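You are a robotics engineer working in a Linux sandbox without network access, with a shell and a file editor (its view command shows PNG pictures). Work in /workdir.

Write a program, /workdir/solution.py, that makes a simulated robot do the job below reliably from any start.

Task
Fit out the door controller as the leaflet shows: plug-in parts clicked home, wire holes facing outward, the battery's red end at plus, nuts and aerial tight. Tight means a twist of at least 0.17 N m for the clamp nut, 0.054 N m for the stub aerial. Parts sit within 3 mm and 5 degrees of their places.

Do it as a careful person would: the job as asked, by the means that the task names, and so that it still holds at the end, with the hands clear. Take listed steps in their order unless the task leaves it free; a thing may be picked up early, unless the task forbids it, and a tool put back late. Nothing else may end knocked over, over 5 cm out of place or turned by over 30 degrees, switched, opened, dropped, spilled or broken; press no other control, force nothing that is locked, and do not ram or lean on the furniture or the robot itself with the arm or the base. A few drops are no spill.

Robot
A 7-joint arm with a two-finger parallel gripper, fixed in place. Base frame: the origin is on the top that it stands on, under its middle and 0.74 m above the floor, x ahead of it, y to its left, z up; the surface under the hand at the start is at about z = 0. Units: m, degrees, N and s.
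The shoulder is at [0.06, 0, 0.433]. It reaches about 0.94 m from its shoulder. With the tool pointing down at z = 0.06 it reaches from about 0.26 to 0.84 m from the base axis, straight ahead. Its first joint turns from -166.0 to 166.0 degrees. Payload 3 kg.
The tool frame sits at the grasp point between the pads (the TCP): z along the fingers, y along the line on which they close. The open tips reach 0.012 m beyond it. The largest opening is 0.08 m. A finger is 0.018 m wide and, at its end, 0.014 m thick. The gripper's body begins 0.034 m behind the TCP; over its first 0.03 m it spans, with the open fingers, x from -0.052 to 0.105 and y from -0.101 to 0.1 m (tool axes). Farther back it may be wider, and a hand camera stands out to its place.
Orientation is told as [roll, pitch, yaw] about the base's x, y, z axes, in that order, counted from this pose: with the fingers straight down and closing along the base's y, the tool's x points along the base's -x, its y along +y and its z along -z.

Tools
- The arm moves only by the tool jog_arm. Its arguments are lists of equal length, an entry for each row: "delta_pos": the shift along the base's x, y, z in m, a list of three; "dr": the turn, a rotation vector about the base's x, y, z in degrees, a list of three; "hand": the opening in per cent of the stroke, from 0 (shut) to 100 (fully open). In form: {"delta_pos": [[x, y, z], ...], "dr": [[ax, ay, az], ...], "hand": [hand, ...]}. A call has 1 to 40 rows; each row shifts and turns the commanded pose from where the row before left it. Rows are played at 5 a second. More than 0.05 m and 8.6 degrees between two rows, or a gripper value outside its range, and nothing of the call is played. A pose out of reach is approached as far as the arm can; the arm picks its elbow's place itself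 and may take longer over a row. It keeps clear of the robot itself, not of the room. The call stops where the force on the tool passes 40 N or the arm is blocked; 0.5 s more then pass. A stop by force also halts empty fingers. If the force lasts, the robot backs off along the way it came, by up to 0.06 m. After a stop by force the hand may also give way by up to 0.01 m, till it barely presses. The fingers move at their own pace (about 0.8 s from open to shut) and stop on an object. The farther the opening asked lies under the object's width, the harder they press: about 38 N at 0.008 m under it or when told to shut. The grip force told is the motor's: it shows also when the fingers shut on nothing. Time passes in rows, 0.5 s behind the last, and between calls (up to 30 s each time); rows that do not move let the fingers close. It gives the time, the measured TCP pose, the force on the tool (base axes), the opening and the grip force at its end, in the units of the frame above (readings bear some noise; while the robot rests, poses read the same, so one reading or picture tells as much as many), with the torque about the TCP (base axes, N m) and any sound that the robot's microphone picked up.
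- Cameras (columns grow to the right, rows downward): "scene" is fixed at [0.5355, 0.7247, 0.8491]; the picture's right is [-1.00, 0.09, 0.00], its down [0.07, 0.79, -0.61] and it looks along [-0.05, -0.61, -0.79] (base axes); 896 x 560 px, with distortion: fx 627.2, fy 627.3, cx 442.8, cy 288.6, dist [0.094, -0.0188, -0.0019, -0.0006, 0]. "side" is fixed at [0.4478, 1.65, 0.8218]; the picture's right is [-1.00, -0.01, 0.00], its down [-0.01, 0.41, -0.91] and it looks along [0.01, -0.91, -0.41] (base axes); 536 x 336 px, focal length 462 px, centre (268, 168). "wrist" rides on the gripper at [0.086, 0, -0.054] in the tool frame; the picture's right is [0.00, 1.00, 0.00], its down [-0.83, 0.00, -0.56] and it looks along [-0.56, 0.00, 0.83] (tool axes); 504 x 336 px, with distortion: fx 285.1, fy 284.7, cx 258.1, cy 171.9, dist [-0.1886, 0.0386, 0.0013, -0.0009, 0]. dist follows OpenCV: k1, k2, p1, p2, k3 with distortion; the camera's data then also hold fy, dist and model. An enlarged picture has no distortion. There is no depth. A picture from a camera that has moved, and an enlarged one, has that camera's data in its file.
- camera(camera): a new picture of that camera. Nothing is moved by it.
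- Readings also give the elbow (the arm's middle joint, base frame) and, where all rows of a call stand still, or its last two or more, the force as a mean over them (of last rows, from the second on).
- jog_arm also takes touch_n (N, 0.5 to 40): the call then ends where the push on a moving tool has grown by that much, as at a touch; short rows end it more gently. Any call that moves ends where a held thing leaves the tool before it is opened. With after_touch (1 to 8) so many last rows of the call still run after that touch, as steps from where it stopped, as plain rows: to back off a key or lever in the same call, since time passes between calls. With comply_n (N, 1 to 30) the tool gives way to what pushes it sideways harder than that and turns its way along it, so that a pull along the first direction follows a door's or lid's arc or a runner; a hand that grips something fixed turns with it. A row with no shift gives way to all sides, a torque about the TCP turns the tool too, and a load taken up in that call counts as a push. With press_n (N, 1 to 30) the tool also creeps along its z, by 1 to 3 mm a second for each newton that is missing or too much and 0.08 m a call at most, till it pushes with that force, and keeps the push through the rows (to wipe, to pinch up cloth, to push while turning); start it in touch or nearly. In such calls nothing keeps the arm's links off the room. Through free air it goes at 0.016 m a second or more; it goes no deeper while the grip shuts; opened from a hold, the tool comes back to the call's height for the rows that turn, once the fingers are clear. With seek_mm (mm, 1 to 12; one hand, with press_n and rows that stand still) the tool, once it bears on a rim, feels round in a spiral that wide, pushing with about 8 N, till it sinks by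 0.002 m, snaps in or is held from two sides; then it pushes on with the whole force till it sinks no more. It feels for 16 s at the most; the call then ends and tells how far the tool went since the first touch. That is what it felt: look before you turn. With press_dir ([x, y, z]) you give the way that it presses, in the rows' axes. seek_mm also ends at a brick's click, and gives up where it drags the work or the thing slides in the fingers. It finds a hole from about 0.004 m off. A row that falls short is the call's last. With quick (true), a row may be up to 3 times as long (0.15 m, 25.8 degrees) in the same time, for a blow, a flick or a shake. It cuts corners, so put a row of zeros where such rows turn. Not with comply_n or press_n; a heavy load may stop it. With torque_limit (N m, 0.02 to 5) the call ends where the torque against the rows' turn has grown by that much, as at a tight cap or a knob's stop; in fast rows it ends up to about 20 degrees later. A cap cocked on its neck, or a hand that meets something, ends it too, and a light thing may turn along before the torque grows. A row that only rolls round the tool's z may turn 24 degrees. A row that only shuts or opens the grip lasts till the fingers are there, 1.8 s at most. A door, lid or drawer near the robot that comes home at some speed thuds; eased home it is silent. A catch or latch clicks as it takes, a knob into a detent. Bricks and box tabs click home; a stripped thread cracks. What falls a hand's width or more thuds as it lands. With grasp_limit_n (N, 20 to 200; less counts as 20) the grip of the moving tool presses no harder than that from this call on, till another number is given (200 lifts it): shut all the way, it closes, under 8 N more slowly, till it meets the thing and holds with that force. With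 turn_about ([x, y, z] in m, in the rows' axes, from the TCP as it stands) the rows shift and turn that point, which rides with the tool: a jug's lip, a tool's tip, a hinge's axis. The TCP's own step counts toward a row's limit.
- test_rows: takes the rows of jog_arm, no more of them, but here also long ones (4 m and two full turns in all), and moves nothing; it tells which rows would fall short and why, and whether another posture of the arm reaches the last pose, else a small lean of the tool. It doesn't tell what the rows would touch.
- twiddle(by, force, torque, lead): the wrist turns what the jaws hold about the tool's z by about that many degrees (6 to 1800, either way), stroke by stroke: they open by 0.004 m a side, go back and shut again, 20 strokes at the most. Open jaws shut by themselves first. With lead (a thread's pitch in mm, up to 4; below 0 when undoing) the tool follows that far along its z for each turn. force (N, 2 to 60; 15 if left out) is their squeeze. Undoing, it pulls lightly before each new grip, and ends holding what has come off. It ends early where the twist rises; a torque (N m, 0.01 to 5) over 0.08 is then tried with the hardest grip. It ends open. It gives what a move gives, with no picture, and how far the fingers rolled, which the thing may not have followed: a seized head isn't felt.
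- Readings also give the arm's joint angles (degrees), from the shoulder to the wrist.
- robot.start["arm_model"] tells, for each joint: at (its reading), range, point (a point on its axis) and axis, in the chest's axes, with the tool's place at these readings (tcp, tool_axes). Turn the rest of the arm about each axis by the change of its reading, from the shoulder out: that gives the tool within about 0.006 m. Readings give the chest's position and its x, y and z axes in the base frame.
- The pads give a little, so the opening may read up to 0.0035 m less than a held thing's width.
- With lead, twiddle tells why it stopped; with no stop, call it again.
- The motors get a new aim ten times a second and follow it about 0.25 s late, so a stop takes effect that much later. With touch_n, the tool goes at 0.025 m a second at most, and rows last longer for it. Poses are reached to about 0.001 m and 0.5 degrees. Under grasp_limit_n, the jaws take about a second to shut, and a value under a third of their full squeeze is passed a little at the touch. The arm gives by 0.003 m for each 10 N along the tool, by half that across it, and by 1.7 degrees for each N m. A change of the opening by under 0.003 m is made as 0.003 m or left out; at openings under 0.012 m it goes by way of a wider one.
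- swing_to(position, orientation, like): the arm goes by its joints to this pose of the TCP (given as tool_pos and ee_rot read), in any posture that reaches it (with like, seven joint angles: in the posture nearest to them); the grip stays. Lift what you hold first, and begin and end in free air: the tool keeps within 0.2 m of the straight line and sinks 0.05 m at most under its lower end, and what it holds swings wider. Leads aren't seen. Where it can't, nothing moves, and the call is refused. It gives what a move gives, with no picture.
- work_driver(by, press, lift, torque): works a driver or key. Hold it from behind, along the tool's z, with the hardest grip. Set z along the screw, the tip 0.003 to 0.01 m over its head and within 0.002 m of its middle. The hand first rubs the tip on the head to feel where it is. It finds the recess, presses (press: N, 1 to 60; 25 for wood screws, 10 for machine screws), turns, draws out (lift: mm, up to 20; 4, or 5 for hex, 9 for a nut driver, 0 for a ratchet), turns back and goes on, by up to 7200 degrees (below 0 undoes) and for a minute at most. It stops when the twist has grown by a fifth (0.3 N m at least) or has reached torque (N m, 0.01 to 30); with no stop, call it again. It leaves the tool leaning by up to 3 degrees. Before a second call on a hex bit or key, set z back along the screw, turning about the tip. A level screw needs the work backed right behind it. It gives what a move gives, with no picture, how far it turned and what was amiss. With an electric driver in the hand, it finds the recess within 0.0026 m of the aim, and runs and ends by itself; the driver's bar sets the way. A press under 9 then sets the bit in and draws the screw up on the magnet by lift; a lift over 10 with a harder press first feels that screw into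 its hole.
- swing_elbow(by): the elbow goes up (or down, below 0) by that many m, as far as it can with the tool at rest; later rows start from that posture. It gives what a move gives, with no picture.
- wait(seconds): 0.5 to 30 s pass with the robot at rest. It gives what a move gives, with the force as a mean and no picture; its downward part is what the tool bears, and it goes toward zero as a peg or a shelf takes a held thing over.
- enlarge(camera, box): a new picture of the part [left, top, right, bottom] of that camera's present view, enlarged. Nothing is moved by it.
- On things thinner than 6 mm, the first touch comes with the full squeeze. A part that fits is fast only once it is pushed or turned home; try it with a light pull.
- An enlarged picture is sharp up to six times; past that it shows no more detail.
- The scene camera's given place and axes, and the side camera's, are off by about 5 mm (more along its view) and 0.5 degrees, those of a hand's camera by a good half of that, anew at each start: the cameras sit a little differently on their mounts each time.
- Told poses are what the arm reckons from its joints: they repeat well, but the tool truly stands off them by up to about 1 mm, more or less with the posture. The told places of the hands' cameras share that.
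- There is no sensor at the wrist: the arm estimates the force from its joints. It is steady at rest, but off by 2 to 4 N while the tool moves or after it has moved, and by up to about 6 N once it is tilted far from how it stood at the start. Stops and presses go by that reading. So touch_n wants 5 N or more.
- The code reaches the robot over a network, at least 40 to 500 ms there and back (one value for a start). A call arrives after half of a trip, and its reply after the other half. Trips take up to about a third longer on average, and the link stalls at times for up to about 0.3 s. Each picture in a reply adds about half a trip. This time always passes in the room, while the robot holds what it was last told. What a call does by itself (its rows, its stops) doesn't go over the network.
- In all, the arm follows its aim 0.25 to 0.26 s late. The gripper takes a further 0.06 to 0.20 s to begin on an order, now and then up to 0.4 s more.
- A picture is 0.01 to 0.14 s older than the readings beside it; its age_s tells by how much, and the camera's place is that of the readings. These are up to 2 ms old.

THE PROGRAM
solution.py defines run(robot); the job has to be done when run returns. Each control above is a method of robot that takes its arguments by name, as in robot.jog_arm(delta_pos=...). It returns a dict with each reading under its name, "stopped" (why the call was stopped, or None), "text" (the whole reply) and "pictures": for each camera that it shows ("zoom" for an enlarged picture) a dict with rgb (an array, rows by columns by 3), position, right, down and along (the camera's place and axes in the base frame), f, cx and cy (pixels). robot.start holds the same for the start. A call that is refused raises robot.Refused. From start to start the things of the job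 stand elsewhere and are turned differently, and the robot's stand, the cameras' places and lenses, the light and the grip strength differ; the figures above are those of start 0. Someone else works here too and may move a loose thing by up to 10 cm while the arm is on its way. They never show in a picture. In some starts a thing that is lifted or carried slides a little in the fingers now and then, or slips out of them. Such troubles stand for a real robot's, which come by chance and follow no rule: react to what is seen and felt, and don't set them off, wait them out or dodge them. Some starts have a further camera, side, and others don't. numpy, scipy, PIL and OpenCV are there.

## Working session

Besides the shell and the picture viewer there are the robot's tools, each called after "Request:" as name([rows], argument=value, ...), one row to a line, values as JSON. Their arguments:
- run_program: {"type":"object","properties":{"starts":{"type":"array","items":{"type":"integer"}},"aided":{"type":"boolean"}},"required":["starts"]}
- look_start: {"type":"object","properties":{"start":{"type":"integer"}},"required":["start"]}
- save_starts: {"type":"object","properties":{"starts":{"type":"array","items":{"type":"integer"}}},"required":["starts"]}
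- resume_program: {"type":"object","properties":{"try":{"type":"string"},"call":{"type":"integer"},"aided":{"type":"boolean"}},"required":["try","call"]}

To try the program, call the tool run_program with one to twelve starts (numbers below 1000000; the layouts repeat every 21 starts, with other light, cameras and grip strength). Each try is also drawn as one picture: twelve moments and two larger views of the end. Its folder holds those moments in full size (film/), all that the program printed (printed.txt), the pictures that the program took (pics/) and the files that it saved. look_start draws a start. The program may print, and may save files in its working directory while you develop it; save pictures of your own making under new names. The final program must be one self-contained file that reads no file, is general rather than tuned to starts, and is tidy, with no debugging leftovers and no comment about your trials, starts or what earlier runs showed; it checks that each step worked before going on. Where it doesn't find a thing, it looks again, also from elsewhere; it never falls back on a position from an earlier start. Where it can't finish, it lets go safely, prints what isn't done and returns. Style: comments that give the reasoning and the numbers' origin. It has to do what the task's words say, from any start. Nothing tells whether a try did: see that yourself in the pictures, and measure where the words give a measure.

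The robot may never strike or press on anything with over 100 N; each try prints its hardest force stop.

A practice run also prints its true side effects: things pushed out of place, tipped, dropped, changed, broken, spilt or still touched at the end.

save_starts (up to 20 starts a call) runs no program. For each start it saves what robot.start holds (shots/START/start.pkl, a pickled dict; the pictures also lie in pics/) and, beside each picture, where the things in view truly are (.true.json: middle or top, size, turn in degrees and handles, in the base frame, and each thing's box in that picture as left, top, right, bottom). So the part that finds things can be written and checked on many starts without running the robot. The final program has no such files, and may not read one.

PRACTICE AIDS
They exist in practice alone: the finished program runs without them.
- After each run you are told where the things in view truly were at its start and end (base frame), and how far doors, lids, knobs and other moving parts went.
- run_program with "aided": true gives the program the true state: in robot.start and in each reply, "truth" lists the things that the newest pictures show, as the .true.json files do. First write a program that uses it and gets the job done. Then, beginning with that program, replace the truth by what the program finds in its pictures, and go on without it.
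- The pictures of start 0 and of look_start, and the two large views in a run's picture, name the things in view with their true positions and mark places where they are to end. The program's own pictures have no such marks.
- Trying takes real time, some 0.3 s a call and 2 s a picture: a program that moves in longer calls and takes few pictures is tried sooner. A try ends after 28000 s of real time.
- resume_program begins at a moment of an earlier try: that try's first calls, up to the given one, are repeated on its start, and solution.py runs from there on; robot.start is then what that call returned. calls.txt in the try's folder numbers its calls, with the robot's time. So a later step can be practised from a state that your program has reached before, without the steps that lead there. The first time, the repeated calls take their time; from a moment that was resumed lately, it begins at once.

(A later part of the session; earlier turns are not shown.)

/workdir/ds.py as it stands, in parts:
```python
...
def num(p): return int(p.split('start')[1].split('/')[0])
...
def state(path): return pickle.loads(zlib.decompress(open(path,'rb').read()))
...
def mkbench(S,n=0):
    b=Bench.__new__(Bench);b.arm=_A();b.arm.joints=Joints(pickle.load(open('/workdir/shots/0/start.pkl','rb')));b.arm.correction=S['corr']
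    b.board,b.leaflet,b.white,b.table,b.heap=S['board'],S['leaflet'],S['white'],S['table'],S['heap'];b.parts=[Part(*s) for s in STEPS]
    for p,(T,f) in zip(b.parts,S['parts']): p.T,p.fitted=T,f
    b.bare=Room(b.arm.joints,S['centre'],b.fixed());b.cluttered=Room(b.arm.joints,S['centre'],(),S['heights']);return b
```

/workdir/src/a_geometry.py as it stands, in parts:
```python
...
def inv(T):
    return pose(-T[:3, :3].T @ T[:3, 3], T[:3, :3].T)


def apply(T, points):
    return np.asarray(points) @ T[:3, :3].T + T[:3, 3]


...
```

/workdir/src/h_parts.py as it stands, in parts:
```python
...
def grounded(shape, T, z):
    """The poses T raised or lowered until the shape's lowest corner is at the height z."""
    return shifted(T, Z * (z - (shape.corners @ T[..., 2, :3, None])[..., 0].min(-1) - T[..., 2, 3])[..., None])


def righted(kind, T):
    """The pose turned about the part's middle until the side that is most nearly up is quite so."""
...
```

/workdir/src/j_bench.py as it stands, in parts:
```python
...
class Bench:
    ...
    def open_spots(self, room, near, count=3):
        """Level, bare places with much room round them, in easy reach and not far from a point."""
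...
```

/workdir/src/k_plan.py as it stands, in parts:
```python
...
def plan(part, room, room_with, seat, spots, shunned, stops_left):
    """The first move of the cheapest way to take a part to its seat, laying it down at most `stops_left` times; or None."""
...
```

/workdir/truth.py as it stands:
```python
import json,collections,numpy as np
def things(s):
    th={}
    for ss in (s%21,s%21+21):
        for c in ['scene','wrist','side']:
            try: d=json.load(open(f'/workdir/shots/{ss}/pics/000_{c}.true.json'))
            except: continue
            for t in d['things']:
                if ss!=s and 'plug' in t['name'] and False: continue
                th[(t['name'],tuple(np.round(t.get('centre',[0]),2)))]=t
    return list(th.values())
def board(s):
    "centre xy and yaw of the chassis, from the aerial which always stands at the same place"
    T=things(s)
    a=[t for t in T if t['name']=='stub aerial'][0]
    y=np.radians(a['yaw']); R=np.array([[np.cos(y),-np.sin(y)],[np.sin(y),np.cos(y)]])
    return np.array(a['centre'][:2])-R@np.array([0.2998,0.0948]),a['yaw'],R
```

```bash
cd /workdir; cat > t19.py <<'E'
from ds import *
import sys
np.set_printoptions(precision=2,suppress=True,linewidth=200)
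lean=lambda H:round(np.degrees(np.arccos(min(-H[2,2],1)))*np.sign(H[2,0]+1e-9))
for d in sys.argv[1:]:
    n=num(d+'/');S=state(d+'/stock.pkz');b=mkbench(S);out=[];t0=time.process_time()
    for p in b.parts:
        seat=b.board@p.seat
        if p.T is not None:
            txt=[];T0=p.T
            for stops in (3,2,1,0):
                room=b.room([p]);mv=plan(p,room,b.room(),seat,b.open_spots(room,seat[:3,3]),[],stops)
                if mv is None: txt.append(f'NONE(up{p.T[2,:3]} at{(apply(inv(b.board),p.middle)*1e3).round()})');break
                txt.append(f"{lean(mv.hand)}>{lean(mv.goal@mv.grasp)}")
                if mv.seats: break
                p.T=grounded(p.kind.shape,righted(p.kind,mv.goal),apply(mv.goal,p.kind.shape.corners)[:,2].min())
            out.append(p.kind.name[:2]+p.kind.name.split()[-1][:2]+' '+','.join(txt))
        p.T=seat;p.fitted=True
    print(n,' | '.join(out),round(time.process_time()-t0),flush=True)
E
export OMP_NUM_THREADS=1; (python3 t19.py runs/012_start{3,4,6,7,9} runs/011_start0 > tmp/a.txt &  python3 t19.py runs/012_start1* runs/011_start12 > tmp/b.txt; wait); cat tmp/a.txt tmp/b.txt
```

```text
3 refu 20>20,50>-40 | pufu 0>0,50>-40 | grpl -35>55,0>0 | blpl 0>0,55>-35 | grpl -35>55 | orpl 50>50 | rere 51>-35 | rere -5>-5,45>-45 | ramo 0>0 | spca 0>0 | baba 0>0 | bacl 0>0 | clnu 0>0 | clnu 0>0 | stae 0>0 60
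4 refu NONE(up[ 0.  1. -0.] at[-253.  212.    4.]) | pufu -30>60 | grpl -30>60,0>0 | blpl -39>55,0>0 | grpl -5>-5,-30>60 | orpl -30>60,0>0 | rere 5>5,45>-45 | rere 45>-45 | ramo 0>0 | spca 0>0 | baba 0>0 | bacl 0>0 | clnu 0>0 | clnu 0>0 | stae 0>0 42
6 refu 0>0,50>-40 | pufu 0>0,50>-40 | grpl 50>-40,-5>-5 | blpl -30>60,0>0 | grpl 55>-35 | orpl -35>55,0>0 | rere 40>-50 | rere 40>-50 | ramo -6>-5 | spca 0>0 | baba 0>0 | bacl -8>5 | clnu -35>55,0>0 | clnu 0>0 | stae 0>0 43
7 refu 0>0,50>-40 | pufu 0>0,50>-40 | grpl -36>60,-15>-15 | blpl -30>60,0>0 | grpl 55>-35 | orpl 55>-35,0>0 | rere 45>-45 | rere NONE(up[0. 1. 0.] at[-71. 147.  19.]) | ramo 0>0 | spca 9>5 | baba 0>0 | bacl 0>0 | clnu 0>0 | clnu -1>0 | stae 0>0 39
9 refu 0>0,50>-40 | pufu -5>-5,50>-40 | grpl -5>-5,-35>55,0>0 | blpl 0>0,-30>60,-5>-5 | grpl -23>-10,-30>60 | orpl 5>5,55>-35,0>0 | rere 45>-45 | rere -5>-5,45>-45 | ramo 0>0 | spca 0>0 | baba 0>0 | bacl -10>-10 | clnu 0>0 | clnu 0>0 | stae 0>0 45
0 refu NONE(up[0.43 0.9  0.12] at[-268. -123.    7.]) | pufu 50>-40 | blpl 25>25,-35>55,55>-35 | grpl 55>-35 | orpl -35>55,0>0 | rere 50>-40 | rere 35>35,-30>60,0>0 | ramo 0>0 | spca 0>0 | baba -1>0 | bacl -20>-20 | clnu -1>0 | clnu 0>0 | stae 0>0 41
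10 pufu 0>0,50>-40 | grpl -5>-5,-35>55,0>0 | blpl 13>0,55>-35 | grpl 55>-35 | orpl -35>55,-10>-10 | rere -23>-10,55>-35 | rere 0>0,45>-45 | ramo -5>-5 | spca -1>0 | baba 0>0 | bacl NONE(up[ 0. -0.  1.] at[ 80. 115.  13.]) | clnu 0>0 | clnu 0>0 | stae 0>0 61
11 refu 50>-40 | pufu NONE(up[0.46 0.84 0.27] at[-406.   81.    7.]) | grpl 55>-35,-15>-15 | blpl 55>-35,-5>-5 | grpl 55>-35 | orpl 55>-35,0>0 | rere 40>-50 | rere NONE(up[-0.31  0.95  0.01] at[-365.  176.   14.]) | ramo 0>0 | spca 0>0 | baba 0>0 | bacl -10>-10 | clnu 0>0 | clnu 0>0 | stae 0>0 40
13 refu -35>55 | pufu NONE(up[-0.  1. -0.] at[-228.  167.    4.]) | grpl 5>5,55>-35,-15>-15 | blpl 0>0 | grpl 55>-35 | orpl -30>60,0>0 | rere 50>-40 | rere 60>-30 | ramo 0>0 | spca 1>0 | baba 0>0 | bacl 0>0 | clnu 0>0 | clnu 0>0 | stae 0>0 39
14 refu 45>-45 | pufu 40>40,45>-45 | grpl -35>55,0>0 | blpl NONE(up[-0.4   0.92 -0.  ] at[-412.   29.   11.]) | grpl -35>55 | orpl -30>60,0>0 | rere 45>-45 | rere NONE(up[-0.  1. -0.] at[-244.  199.   10.]) | ramo 0>0 | spca 0>0 | baba 0>0 | bacl 20>20 | clnu 0>0 | clnu 0>0 | stae 0>0 37
12 refu -25>-25,45>-45 | pufu NONE(up[-0.    0.9  -0.43] at[-195.  158.    7.]) | blpl 30>30,55>-35 | grpl 1>-5,-30>60 | orpl -30>60,0>0 | rere 45>-45 | rere 8>-15,40>-50 | ramo 0>0 | spca 0>0 | baba 0>0 | clnu 0>0 | clnu 0>0 | stae 0>0 38
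```

```bash
cd /workdir && wc -l src/*.py && cat mk.sh && cat src/a_geometry.py && cat src/b_models.py
```

```text
   197 src/a_geometry.py
   141 src/b_models.py
   135 src/c_vision.py
    93 src/d_kinematics.py
   141 src/e_room.py
   128 src/f_arm.py
   120 src/g_board.py
   219 src/h_parts.py
   101 src/i_table.py
   183 src/j_bench.py
   198 src/k_plan.py
   181 src/m_job.py
  1837 total
#!/bin/bash
cat src/*.py "$@" > solution.py
import collections
import functools
import itertools

import cv2
import numpy as np
from scipy import ndimage
from scipy.sparse.csgraph import dijkstra
from scipy.spatial import ConvexHull, cKDTree
from scipy.spatial.transform import Rotation

MM = 0.001
X, Y, Z = np.eye(3)


# ---------------------------------------------------------------- poses (4 x 4, metres)

def turn(axis, degrees):
    return Rotation.from_rotvec(np.radians(degrees) * np.asarray(axis, float)).as_matrix()


def pose(p=(0, 0, 0), R=None):
    T = np.eye(4)
    T[:3, 3] = p
    if R is not None:
        T[:3, :3] = R
    return T


def inv(T):
    return pose(-T[:3, :3].T @ T[:3, 3], T[:3, :3].T)


def apply(T, points):
    return np.asarray(points) @ T[:3, :3].T + T[:3, 3]


def place(T, points):
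    """The same points under each of an array of poses."""
    return points @ np.swapaxes(T[..., :3, :3], -1, -2) + T[..., None, :3, 3]


def shifted(T, d):
    T = T.copy()
    T[..., :3, 3] += d
    return T


def nudged(T, step):
    """T shifted by step[:3] and turned about its own origin by the rotation vector step[3:]."""
    return pose(T[:3, 3] + step[:3], Rotation.from_rotvec(step[3:]).as_matrix() @ T[:3, :3])


def difference(A, B):
    """The step that nudges B into A."""
    return np.r_[A[:3, 3] - B[:3, 3], Rotation.from_matrix(A[:3, :3] @ B[:3, :3].T).as_rotvec()]


def apart(A, B):
    """Distance (m) and angle (degrees) between two poses."""
    d = difference(A, B)
    return np.linalg.norm(d[:3]), np.degrees(np.linalg.norm(d[3:]))


def unit(v):
    return v / np.maximum(np.linalg.norm(v, axis=-1, keepdims=True), 1e-12)


# ---------------------------------------------------------------- shapes made of convex pieces

# Each paint's red, green and blue as the camera shows them from above, relative to the kit board's.
COLOURS = {'board': (1, 1, 1), 'mat': (0.53, 0.71, 0.63), 'pcb': (0.3, 0.55, 0.36), 'dark': (0.42, 0.43, 0.47),
           'black': (0.29, 0.29, 0.3), 'steel': (0.82, 0.85, 0.88), 'tin': (1.08, 1.1, 1.17), 'white': (1.2, 1.2, 1.23),
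           'grey': (0.76, 0.78, 0.84), 'red': (0.97, 0.33, 0.35), 'purple': (0.57, 0.4, 0.8), 'blue': (0.37, 0.56, 1.05),
           'navy': (0.28, 0.36, 0.65), 'green': (0.42, 0.88, 0.54), 'orange': (1.19, 0.63, 0.34), 'yellow': (1.2, 1.0, 0.3),
           'brass': (0.93, 0.73, 0.25)}
PAINTS = list(COLOURS)
CORNERS = np.array(list(itertools.product((-1.0, 1.0), repeat=3)))


class Piece:
    """A convex solid of one paint, given by its corners in mm."""

    def __init__(self, corners, paint):
        self.paint = paint
        hull = ConvexHull(corners)
        _, first, face = np.unique(hull.equations.round(5) + 0.0, axis=0, return_index=True, return_inverse=True)
        face = face.ravel()
        self.corners = np.asarray(corners)[hull.vertices] * MM
        self.planes = hull.equations[first] * [1, 1, 1, MM]
        self.low, self.high = self.corners.min(0), self.corners.max(0)
        pairs = [(i, k, j) for i, near in enumerate(hull.neighbors) for k, j in enumerate(near) if face[i] < face[j]]
        self.edges = np.array([hull.points[np.delete(hull.simplices[i], k)] for i, k, _ in pairs]) * MM
        self.sides = np.array([self.planes[[face[i], face[j]], :3] for i, _, j in pairs])
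        self.triangles, self.normals = hull.points[hull.simplices] * MM, hull.equations[:, :3]

    def depth(self, points):
        """How far points lie inside (negative outside)."""
        return -(points @ self.planes[:, :3].T + self.planes[:, 3]).max(-1)

    def rim(self, spacing):
        """Points along all edges and across all faces, at most `spacing` apart."""
        points = [self.corners]
        for a, b, c in self.triangles:
            n = int(np.ceil(2 * max(np.linalg.norm([b - a, c - a, c - b], axis=1)) / spacing))
            u, v = np.triu_indices(n + 1)
            points.append(a + np.outer(u / n, b - a) + np.outer(1 - v / n, c - a))
        points = np.vstack(points)
        _, first = np.unique(np.round(points / (0.9 * spacing)), axis=0, return_index=True)
        return np.unique(np.vstack([self.corners, points[first]]), axis=0)


def box(x, y, size_x, size_y, z0, z1, paint, bevel=0.0):
    half = np.array([size_x, size_y, z1 - z0]) / 2
    corners = [CORNERS * (half - bevel * (1 - axis)) for axis in np.eye(3)] if bevel else [CORNERS * half]
    return Piece(np.vstack(corners) + [x, y, (z0 + z1) / 2], paint)


def lathe(x, y, profile, paint, sides=20):
    """A round piece from (radius, height) pairs."""
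    a = np.arange(sides) * 2 * np.pi / sides
    rings = [np.c_[x + r * np.cos(a), y + r * np.sin(a), np.full(sides, z)] for r, z in profile]
    return Piece(np.vstack(rings), paint)


class Shape:
    """Pieces with their edges cut into short strokes that a picture's edges can be matched to."""

    def __init__(self, pieces, stroke=2.0 * MM):
        self.pieces = pieces
        self.corners = np.vstack([p.corners for p in pieces])
        self.low, self.high = self.corners.min(0), self.corners.max(0)
        self.middle, self.size = (self.low + self.high) / 2, self.high - self.low
        self.radius = np.linalg.norm(self.corners - self.middle, axis=1).max()
        self.centres = np.array([(p.low + p.high) / 2 for p in pieces])
        self.radii = np.array([np.linalg.norm(p.high - p.low) / 2 for p in pieces])
        edges = np.vstack([p.edges for p in pieces])
        length = np.linalg.norm(edges[:, 1] - edges[:, 0], axis=1)
        count = np.where(length < 0.5 * MM, 0, np.ceil(length / stroke)).astype(int)
        edge = np.repeat(np.arange(len(edges)), count)
        share = (np.concatenate([np.arange(n) for n in count]) + 0.5) / count[edge]
        span = edges[edge, 1] - edges[edge, 0]
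        self.points = edges[edge, 0] + share[:, None] * span
        self.strokes = span / count[edge, None]
        self.sides = np.vstack([p.sides for p in pieces])[edge]
        # Between the facets of a round piece there is no edge to see, except on its outline.
        self.sharp = (self.sides[:, 0] * self.sides[:, 1]).sum(1) < 0.85

    def skin(self):
        """About 500 evenly spread points of the outer surface: places, normals, paints and the area of each."""
        rng = np.random.default_rng(0)
        triangles, normals = np.vstack([p.triangles for p in self.pieces]), np.vstack([p.normals for p in self.pieces])
        owner = np.concatenate([np.full(len(p.normals), k) for k, p in enumerate(self.pieces)])
        area = np.linalg.norm(np.cross(triangles[:, 1] - triangles[:, 0], triangles[:, 2] - triangles[:, 0]), axis=1) / 2
        i = np.searchsorted(np.cumsum(area), (np.arange(700) + 0.5) / 700 * area.sum())
        points = np.einsum('nk,nkc->nc', rng.dirichlet([1, 1, 1], len(i)), triangles[i])
        outer = np.all([p.depth(points + 0.02 * MM * normals[i]) < 0 for p in self.pieces], 0)
        paints = np.array([PAINTS.index(p.paint) for p in self.pieces])[owner[i]]
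        return points[outer], normals[i][outer], paints[outer], area.sum() / 700

    def hides(self, points, eye):
        """Which points have one of the pieces between them and the eye."""
        out = np.zeros(len(points), bool)
        ray = unit(eye - points)
        # Only rays that pass through the ball round a piece need the exact test.
        along = self.centres @ ray.T - (points * ray).sum(1)
        squared = (self.centres ** 2).sum(1)[:, None] - 2 * self.centres @ points.T + (points ** 2).sum(1)
        close = squared - np.maximum(along, 0) ** 2 < self.radii[:, None] ** 2
        for k in np.flatnonzero(close.any(1)):
            i, planes = np.flatnonzero(close[k] & ~out), self.pieces[k].planes
            rate = ray[i] @ planes[:, :3].T + 1e-12
            t = -(points[i] @ planes[:, :3].T + planes[:, 3] + 0.03 * MM) / rate
            out[i] = np.where(rate < 0, t, 0).max(1).clip(0) < np.where(rate > 0, t, 9).min(1)
        return out

    def unhidden(self, points, i, T, view, blockers):
        """Those of the indices i whose points, on this shape at T, the view shows."""
        i = i[view.shows(apply(T, points[i]))]
        for shape, U in ((self, T), *blockers, *view.blockers):
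            i = i[~shape.hides(apply(inv(U) @ T, points[i]), apply(inv(U), view.eye))]
        return i

    def visible(self, T, view, blockers=()):
        """Indices of the strokes in sight."""
        facing = np.einsum('nkc,nc->nk', self.sides, unit(apply(inv(T), view.eye) - self.points)) > 0.02
        return self.unhidden(self.points, np.flatnonzero((facing[:, 0] != facing[:, 1]) | (facing[:, 0] & self.sharp)), T, view, blockers)


def pocket(x, y, inner_x, inner_y, wall, z0, z1, lead, paint):
    """Four walls round a hollow, their inner top edges cut back by `lead` to guide a part in."""
    section = [(0, z0), (wall, z0), (wall, z1), (lead, z1), (0, z1 - lead)]
    walls = []
    for s in (-1, 1):
        walls.append([(x + e * (inner_x / 2 + wall), y + s * (inner_y / 2 + d), z) for e in (-1, 1) for d, z in section])
        walls.append([(x + s * (inner_x / 2 + d), y + e * inner_y / 2, z) for e in (-1, 1) for d, z in section])
    return [Piece(np.array(w, float), paint) for w in walls]


# ---------------------------------------------------------------- what the things look like
#
# All sizes are in mm, measured from enlarged pictures. A part's origin is the middle of its underside, z up.
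# The board's frame has its origin on the table under the middle of the chassis, x along the board towards the
# battery tray and y towards the leaflet; "outward" for the wire holes is -y, and the tray's plus label is at +y.

BOARD_TOP, PLATE_TOP, PCB_TOP, BATTERY_TOP = 8.0, 12.0, 19.6, 52.0
HALF_TURN, FLIP = pose(R=turn(Z, 180)), pose(np.array([0, 0, 10]) * MM, turn(X, 180))


class Kind:
    """One sort of part: its shape, how it can be held and how it is fixed.

    grip is the block that the pads may take (size x, size y, from z, to z), across the axes in `across`; on a round
    part it is a narrow strip, since a pad touches that along a line.
    same lists the turns that leave the part as it was; rests lists the directions that can point up when it lies still.
    """

    def __init__(self, name, pieces, paint, fixing, grip, across, same, rests):
        self.name, self.shape, self.paint, self.fixing = name, Shape(pieces), paint, fixing
        self.grip, self.across, self.same, self.rests = np.array(grip) * MM, across, same, rests
        self.pale = np.ptp(COLOURS[paint]) < 0.1


def plug(paint, ways):
    pieces = [box(0, 0, 7.5 * ways, 16, 8.4, 24.4, paint, 1), box(0, 0, 7.5 * ways, 9, 0, 8.4, paint, 1)]
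    for x in 7.5 * (np.arange(ways) - (ways - 1) / 2):
        pieces += [box(x, -8, 5.7, 0.4, 11.3, 19.5, 'black'), lathe(x, 2.1, [(2.1, 24.4), (2.1, 25.05)], 'tin', 12)]
    return Kind(f'{paint} plug', pieces, paint, 'click', (7.5 * ways, 16, 8.4, 24.4), (X, Y), [pose()], (Z, Y, -Y, X, -X, -Z))


def fuse(paint):
    pieces = [box(0, 0, 19, 6.1, 8, 21, paint, 1)] + [box(x, 0, 4.6, 1.4, 0, 8, 'tin', 0.3) for x in (-4.65, 4.65)]
    return Kind(f'{paint} fuse', pieces, paint, 'click', (19, 6.1, 8, 21), (X, Y), TWO_WAYS, (Z, Y, X, -Z))


TWO_WAYS = [pose(), HALF_TURN]
ALL_ROUND = [pose(R=turn(Z, a)) for a in range(0, 360, 15)]
RED_FUSE, PURPLE_FUSE = fuse('red'), fuse('purple')
GREY_PLUG, BLUE_PLUG, GREEN_PLUG, ORANGE_PLUG = plug('grey', 5), plug('blue', 3), plug('green', 4), plug('orange', 2)
RELAY = Kind('relay', [box(0, 0, 28, 21, 0, 8, 'black', 1), box(0, 0, 28, 21, 8, 32, 'yellow', 1)],
             'yellow', 'click', (28, 21, 8, 32), (X, Y), TWO_WAYS, (Z, Y, X, -Z))
RADIO = Kind('radio module',
             [box(0, 0, 34, 12, 0, 8, 'black', 1), box(0, 0, 40, 26, 8, 9.6, 'red', 0.3), box(0, 0, 38, 25, 9.6, 18.7, 'tin', 1)],
             'tin', 'click', (40, 26, 8, 18.7), (X, Y), TWO_WAYS, (Z, -Z, Y, X))
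CARD = Kind('speech card', [box(0, 0, 44, 1.6, 0, 32, 'navy', 0.3)] + [box(x, 0, 16, 5.5, 12, 29, 'black', 1) for x in (-10.5, 10.5)],
            'navy', 'click', (37, 5.5, 12, 29), (Y,), TWO_WAYS, (Z, Y))
BATTERY = Kind('battery',
               [box(0, 0, 43, 97, 0, 46, 'black', 1), box(0, 0, 43, 97, 46, BATTERY_TOP, 'black', 1),
                box(0, 36, 34, 20, 52, 52.2, 'red'), box(0, -36, 34, 20, 52, 52.2, 'grey')]
               + [box(0, y, 6, 10, 52, 55, 'tin', 0.5) for y in (-36, 36)],
               'black', 'lay', (43, 97, 0, BATTERY_TOP), (X,), [pose()], (Z, X, -X))
CLAMP = Kind('battery clamp',
             [box(0, 0, 90, 20, 0, 10, 'white')] + [lathe(x, 0, [(3.75, -0.05), (3.75, 10.05)], 'black', 16) for x in (-35, 35)],
             'white', 'lay', (90, 20, 0, 10), (Y,), TWO_WAYS + [FLIP, FLIP @ HALF_TURN], (Z, Y))
NUT = Kind('clamp nut', [lathe(0, 0, [(11.6, 5), (11.6, 15.5)], 'brass', 24), lathe(0, 0, [(7, 0), (7, 5)], 'brass', 24),
                         lathe(0, 0, [(3.2, -0.05), (3.2, 0)], 'black', 16)],
           'brass', 'screw', (23.2, 6, 5, 15.5), (X,), ALL_ROUND, (Z, Y, -Z))
AERIAL = Kind('stub aerial',
              [lathe(0, 0, [(7, 0), (7, 10)], 'brass', 24), lathe(0, 0, [(7, 10), (7, 30), (4.6, 37)], 'black', 24),
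               lathe(0, 0, [(4.6, 37), (4.6, 61.4), (3, 65)], 'black', 24)],
              'black', 'screw', (9.2, 6, 37, 62), (X,), ALL_ROUND, (Z, Y))

# The leaflet's steps in their order: the part, where its origin ends up, and how far above that it first meets its seat.
STEPS = [(RED_FUSE, (18, -8, PCB_TOP), 7.7), (PURPLE_FUSE, (-20, -8, PCB_TOP), 7.7),
         (GREY_PLUG, (13.25, -56, PCB_TOP), 7.8), (BLUE_PLUG, (-35.75, -56, PCB_TOP), 7.8),
         (GREEN_PLUG, (-81, -56, PCB_TOP), 7.8), (ORANGE_PLUG, (-122.5, -56, PCB_TOP), 7.8),
         (RELAY, (-114, -8, PCB_TOP), 6.6), (RELAY, (-68, -8, PCB_TOP), 6.6),
         (RADIO, (-43, 50, PCB_TOP), 7.8), (CARD, (-105, 50, PCB_TOP), 7.7),
         (BATTERY, (90, 0, PLATE_TOP), 14.0), (CLAMP, (90, 0, PLATE_TOP + BATTERY_TOP), 20.0),
         (NUT, (55, 0, 74.0), 10.0), (NUT, (125, 0, 74.0), 10.0), (AERIAL, (17, 52, 25.7), 7.3)]


def chassis_pieces():
    pieces = [box(0, 0, 280, 160, BOARD_TOP, PLATE_TOP, 'steel'), box(-48, 0, 176, 146, 18, PCB_TOP, 'pcb')]
    pieces += [box(0, y, 280, 2, PLATE_TOP, 18, 'steel') for y in (-79, 79)]
    # The print on the circuit board: chips with their white outlines, fixing holes, and the fuses' colour marks.
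    for x, y, side in ((-90, 22, 13), (-30, 19, 9), (-55, -34, 7), (0, -32, 7)):
        pieces += [box(x, y, side + 2.3, side + 2.3, PCB_TOP, 19.65, 'white'), box(x, y, side, side, PCB_TOP, 19.7, 'black')]
    for x, y in itertools.product((-132, 36), (-69, 69)):
        pieces += [lathe(x, y, [(r, PCB_TOP), (r, z)], paint, 16) for r, z, paint in ((2.8, 19.65, 'brass'), (1.75, 19.7, 'black'))]
    pieces += [box(x, -17, 16.2, 4.2, PCB_TOP, 19.65, paint) for x, paint in ((-20, 'purple'), (18, 'red'))]
    pieces += [box(90, y, 30, 16, PLATE_TOP, 12.3, paint) for y, paint in ((64, 'red'), (-64, 'black'))]
    # Each socket is 0.3 mm wider on every side than what goes into it.
    for x, y, size_x, size_y, wall, top, paint in (
            (-122.5, -56, 15.6, 9.6, 2.2, 27.4, 'orange'), (-81, -56, 30.6, 9.6, 2.2, 27.4, 'green'),
            (-35.75, -56, 23.1, 9.6, 2.2, 27.4, 'blue'), (13.25, -56, 38.1, 9.6, 2.2, 27.4, 'grey'),
            (-114, -8, 28.6, 21.6, 2.2, 26.2, 'black'), (-68, -8, 28.6, 21.6, 2.2, 26.2, 'black'),
            (-20, -8, 15.1, 2.3, 3.1, 27.3, 'black'), (18, -8, 15.1, 2.3, 3.1, 27.3, 'black'),
            (-105, 50, 44.6, 2.2, 3.2, 27.3, 'white'), (-43, 50, 34.6, 12.6, 2.2, 27.4, 'black')):
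        pieces += pocket(x, y, size_x, size_y, wall, PCB_TOP, top, 1.0, paint)
    pieces += pocket(90, 0, 44.4, 98.4, 3, PLATE_TOP, 26, 2.0, 'black')
    pieces += [lathe(x, 0, [(3, PLATE_TOP), (3, 82.5), (1.7, 84)], 'steel') for x in (55, 125)]
    return pieces + [lathe(17, 52, [(5.6, PCB_TOP), (5.6, 25.7)], 'brass', 6), lathe(17, 52, [(2.9, 25.7), (2.9, 31.5), (1.7, 33)], 'brass')]


# The nests on the kit board: what belongs in each, its place, its inner size and the height of its rim.
NESTS = [(RELAY, -345, 95, 29.2, 22.2, 13.3), (RELAY, -270, 95, 29.2, 22.2, 13.3), (BLUE_PLUG, -345, 5, 23.7, 10.2, 13.3),
         (ORANGE_PLUG, -260, 5, 16.2, 10.2, 13.3), (GREEN_PLUG, -345, -55, 31.2, 10.2, 13.3),
         (GREY_PLUG, -260, -55, 38.7, 10.2, 13.3), (RADIO, 200, 100, 35.2, 13.2, 13.3), (PURPLE_FUSE, -195, 5, 15.0, 2.2, 15.3),
         (RED_FUSE, -195, -55, 15.0, 2.2, 15.3), (CARD, -190, 95, 44.6, 2.2, 15.3)]


def board_pieces():
    """The kit board with its label, its empty nests and the stops at the chassis' corners."""
    pieces = [box(0, 20, 800, 270, 0, BOARD_TOP, 'board'), box(-347, -103.5, 96, 14, BOARD_TOP, 8.05, 'dark')]
    for _, x, y, size_x, size_y, top in NESTS:
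        pieces += pocket(x, y, size_x, size_y, 3.2, BOARD_TOP, top, 0.3, 'dark')
    for sx, sy in itertools.product((-1, 1), repeat=2):
        pieces += [box(sx * 145, sy * 74, 8, 30, BOARD_TOP, 18, 'dark', 1), box(sx * 134, sy * 85, 30, 8, BOARD_TOP, 18, 'dark', 1)]
    return pieces


CHASSIS = Shape(chassis_pieces(), 3 * MM)
BOARD = Shape(board_pieces(), 3 * MM)
# A sheet that leans back on its foot; the origin is the middle of its lower edge.
LEAFLET = Shape([Piece(np.array([(x, y, z) for x in (-210, 210) for y, z in ((0, 0), (150, 265), (193, 0))], float), 'board')], 6 * MM)
# The slab that carries the arm, and the post on it (base frame).
PEDESTAL = Shape([box(-26, 43, 347, 348, 70, 102, 'black'), lathe(-145, 160, [(45, 102), (45, 1200)], 'black', 8)], 20 * MM)

# The hand in the tool's frame. Camera axes are columns: right, down, along.
CAMERA = pose((0.086, 0, -0.054), np.array([[0, 1, 0], [-0.8264, 0, -0.5631], [-0.5631, 0, 0.8264]]).T)
HAND = Shape([Piece(np.array([(sx * x, sy * 102, z) for x, z in ((17, -34), (22, -64), (32, -100), (32, -126))
                              for sx in (-1, 1) for sy in (-1, 1)], float), 'white'),
              box(-41, 0, 22, 32, -80, -44, 'black'),
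              Piece(11.8 * CORNERS @ CAMERA[:3, :3].T + [91.3, 0, -64.3], 'black'),
              Piece(np.vstack([5 * CORNERS + [85, 0, -68], 5 * CORNERS + [25, 0, -100]]), 'black')], 20 * MM)
# The finger on the +y side, its pad at y = 0.
FINGER = Shape([Piece(np.array([(s * x, y, z) for s in (-1, 1) for x, y, z in (
    (9, 0, 12), (9, 14, 12), (9, 0, -7), (10.5, 27, -26), (10.5, 27, -36), (10.5, 8, -36))], float), 'black')], 20 * MM)
HAND_SKIN = np.vstack([piece.rim(spacing * MM) for piece, spacing in zip(HAND.pieces, (14, 9, 9, 9))])
HAND_OUTLINE = np.vstack([HAND.pieces[0].rim(0.09), HAND.pieces[1].corners[::2], HAND.pieces[2].corners])
FINGER_SKIN = FINGER.pieces[0].rim(4 * MM)


def fingers(opening, points):
    """Points of one finger, set on both fingers at this opening."""
    points = points + Y * opening / 2
    return np.vstack([points, points * [1, -1, 1]])
```

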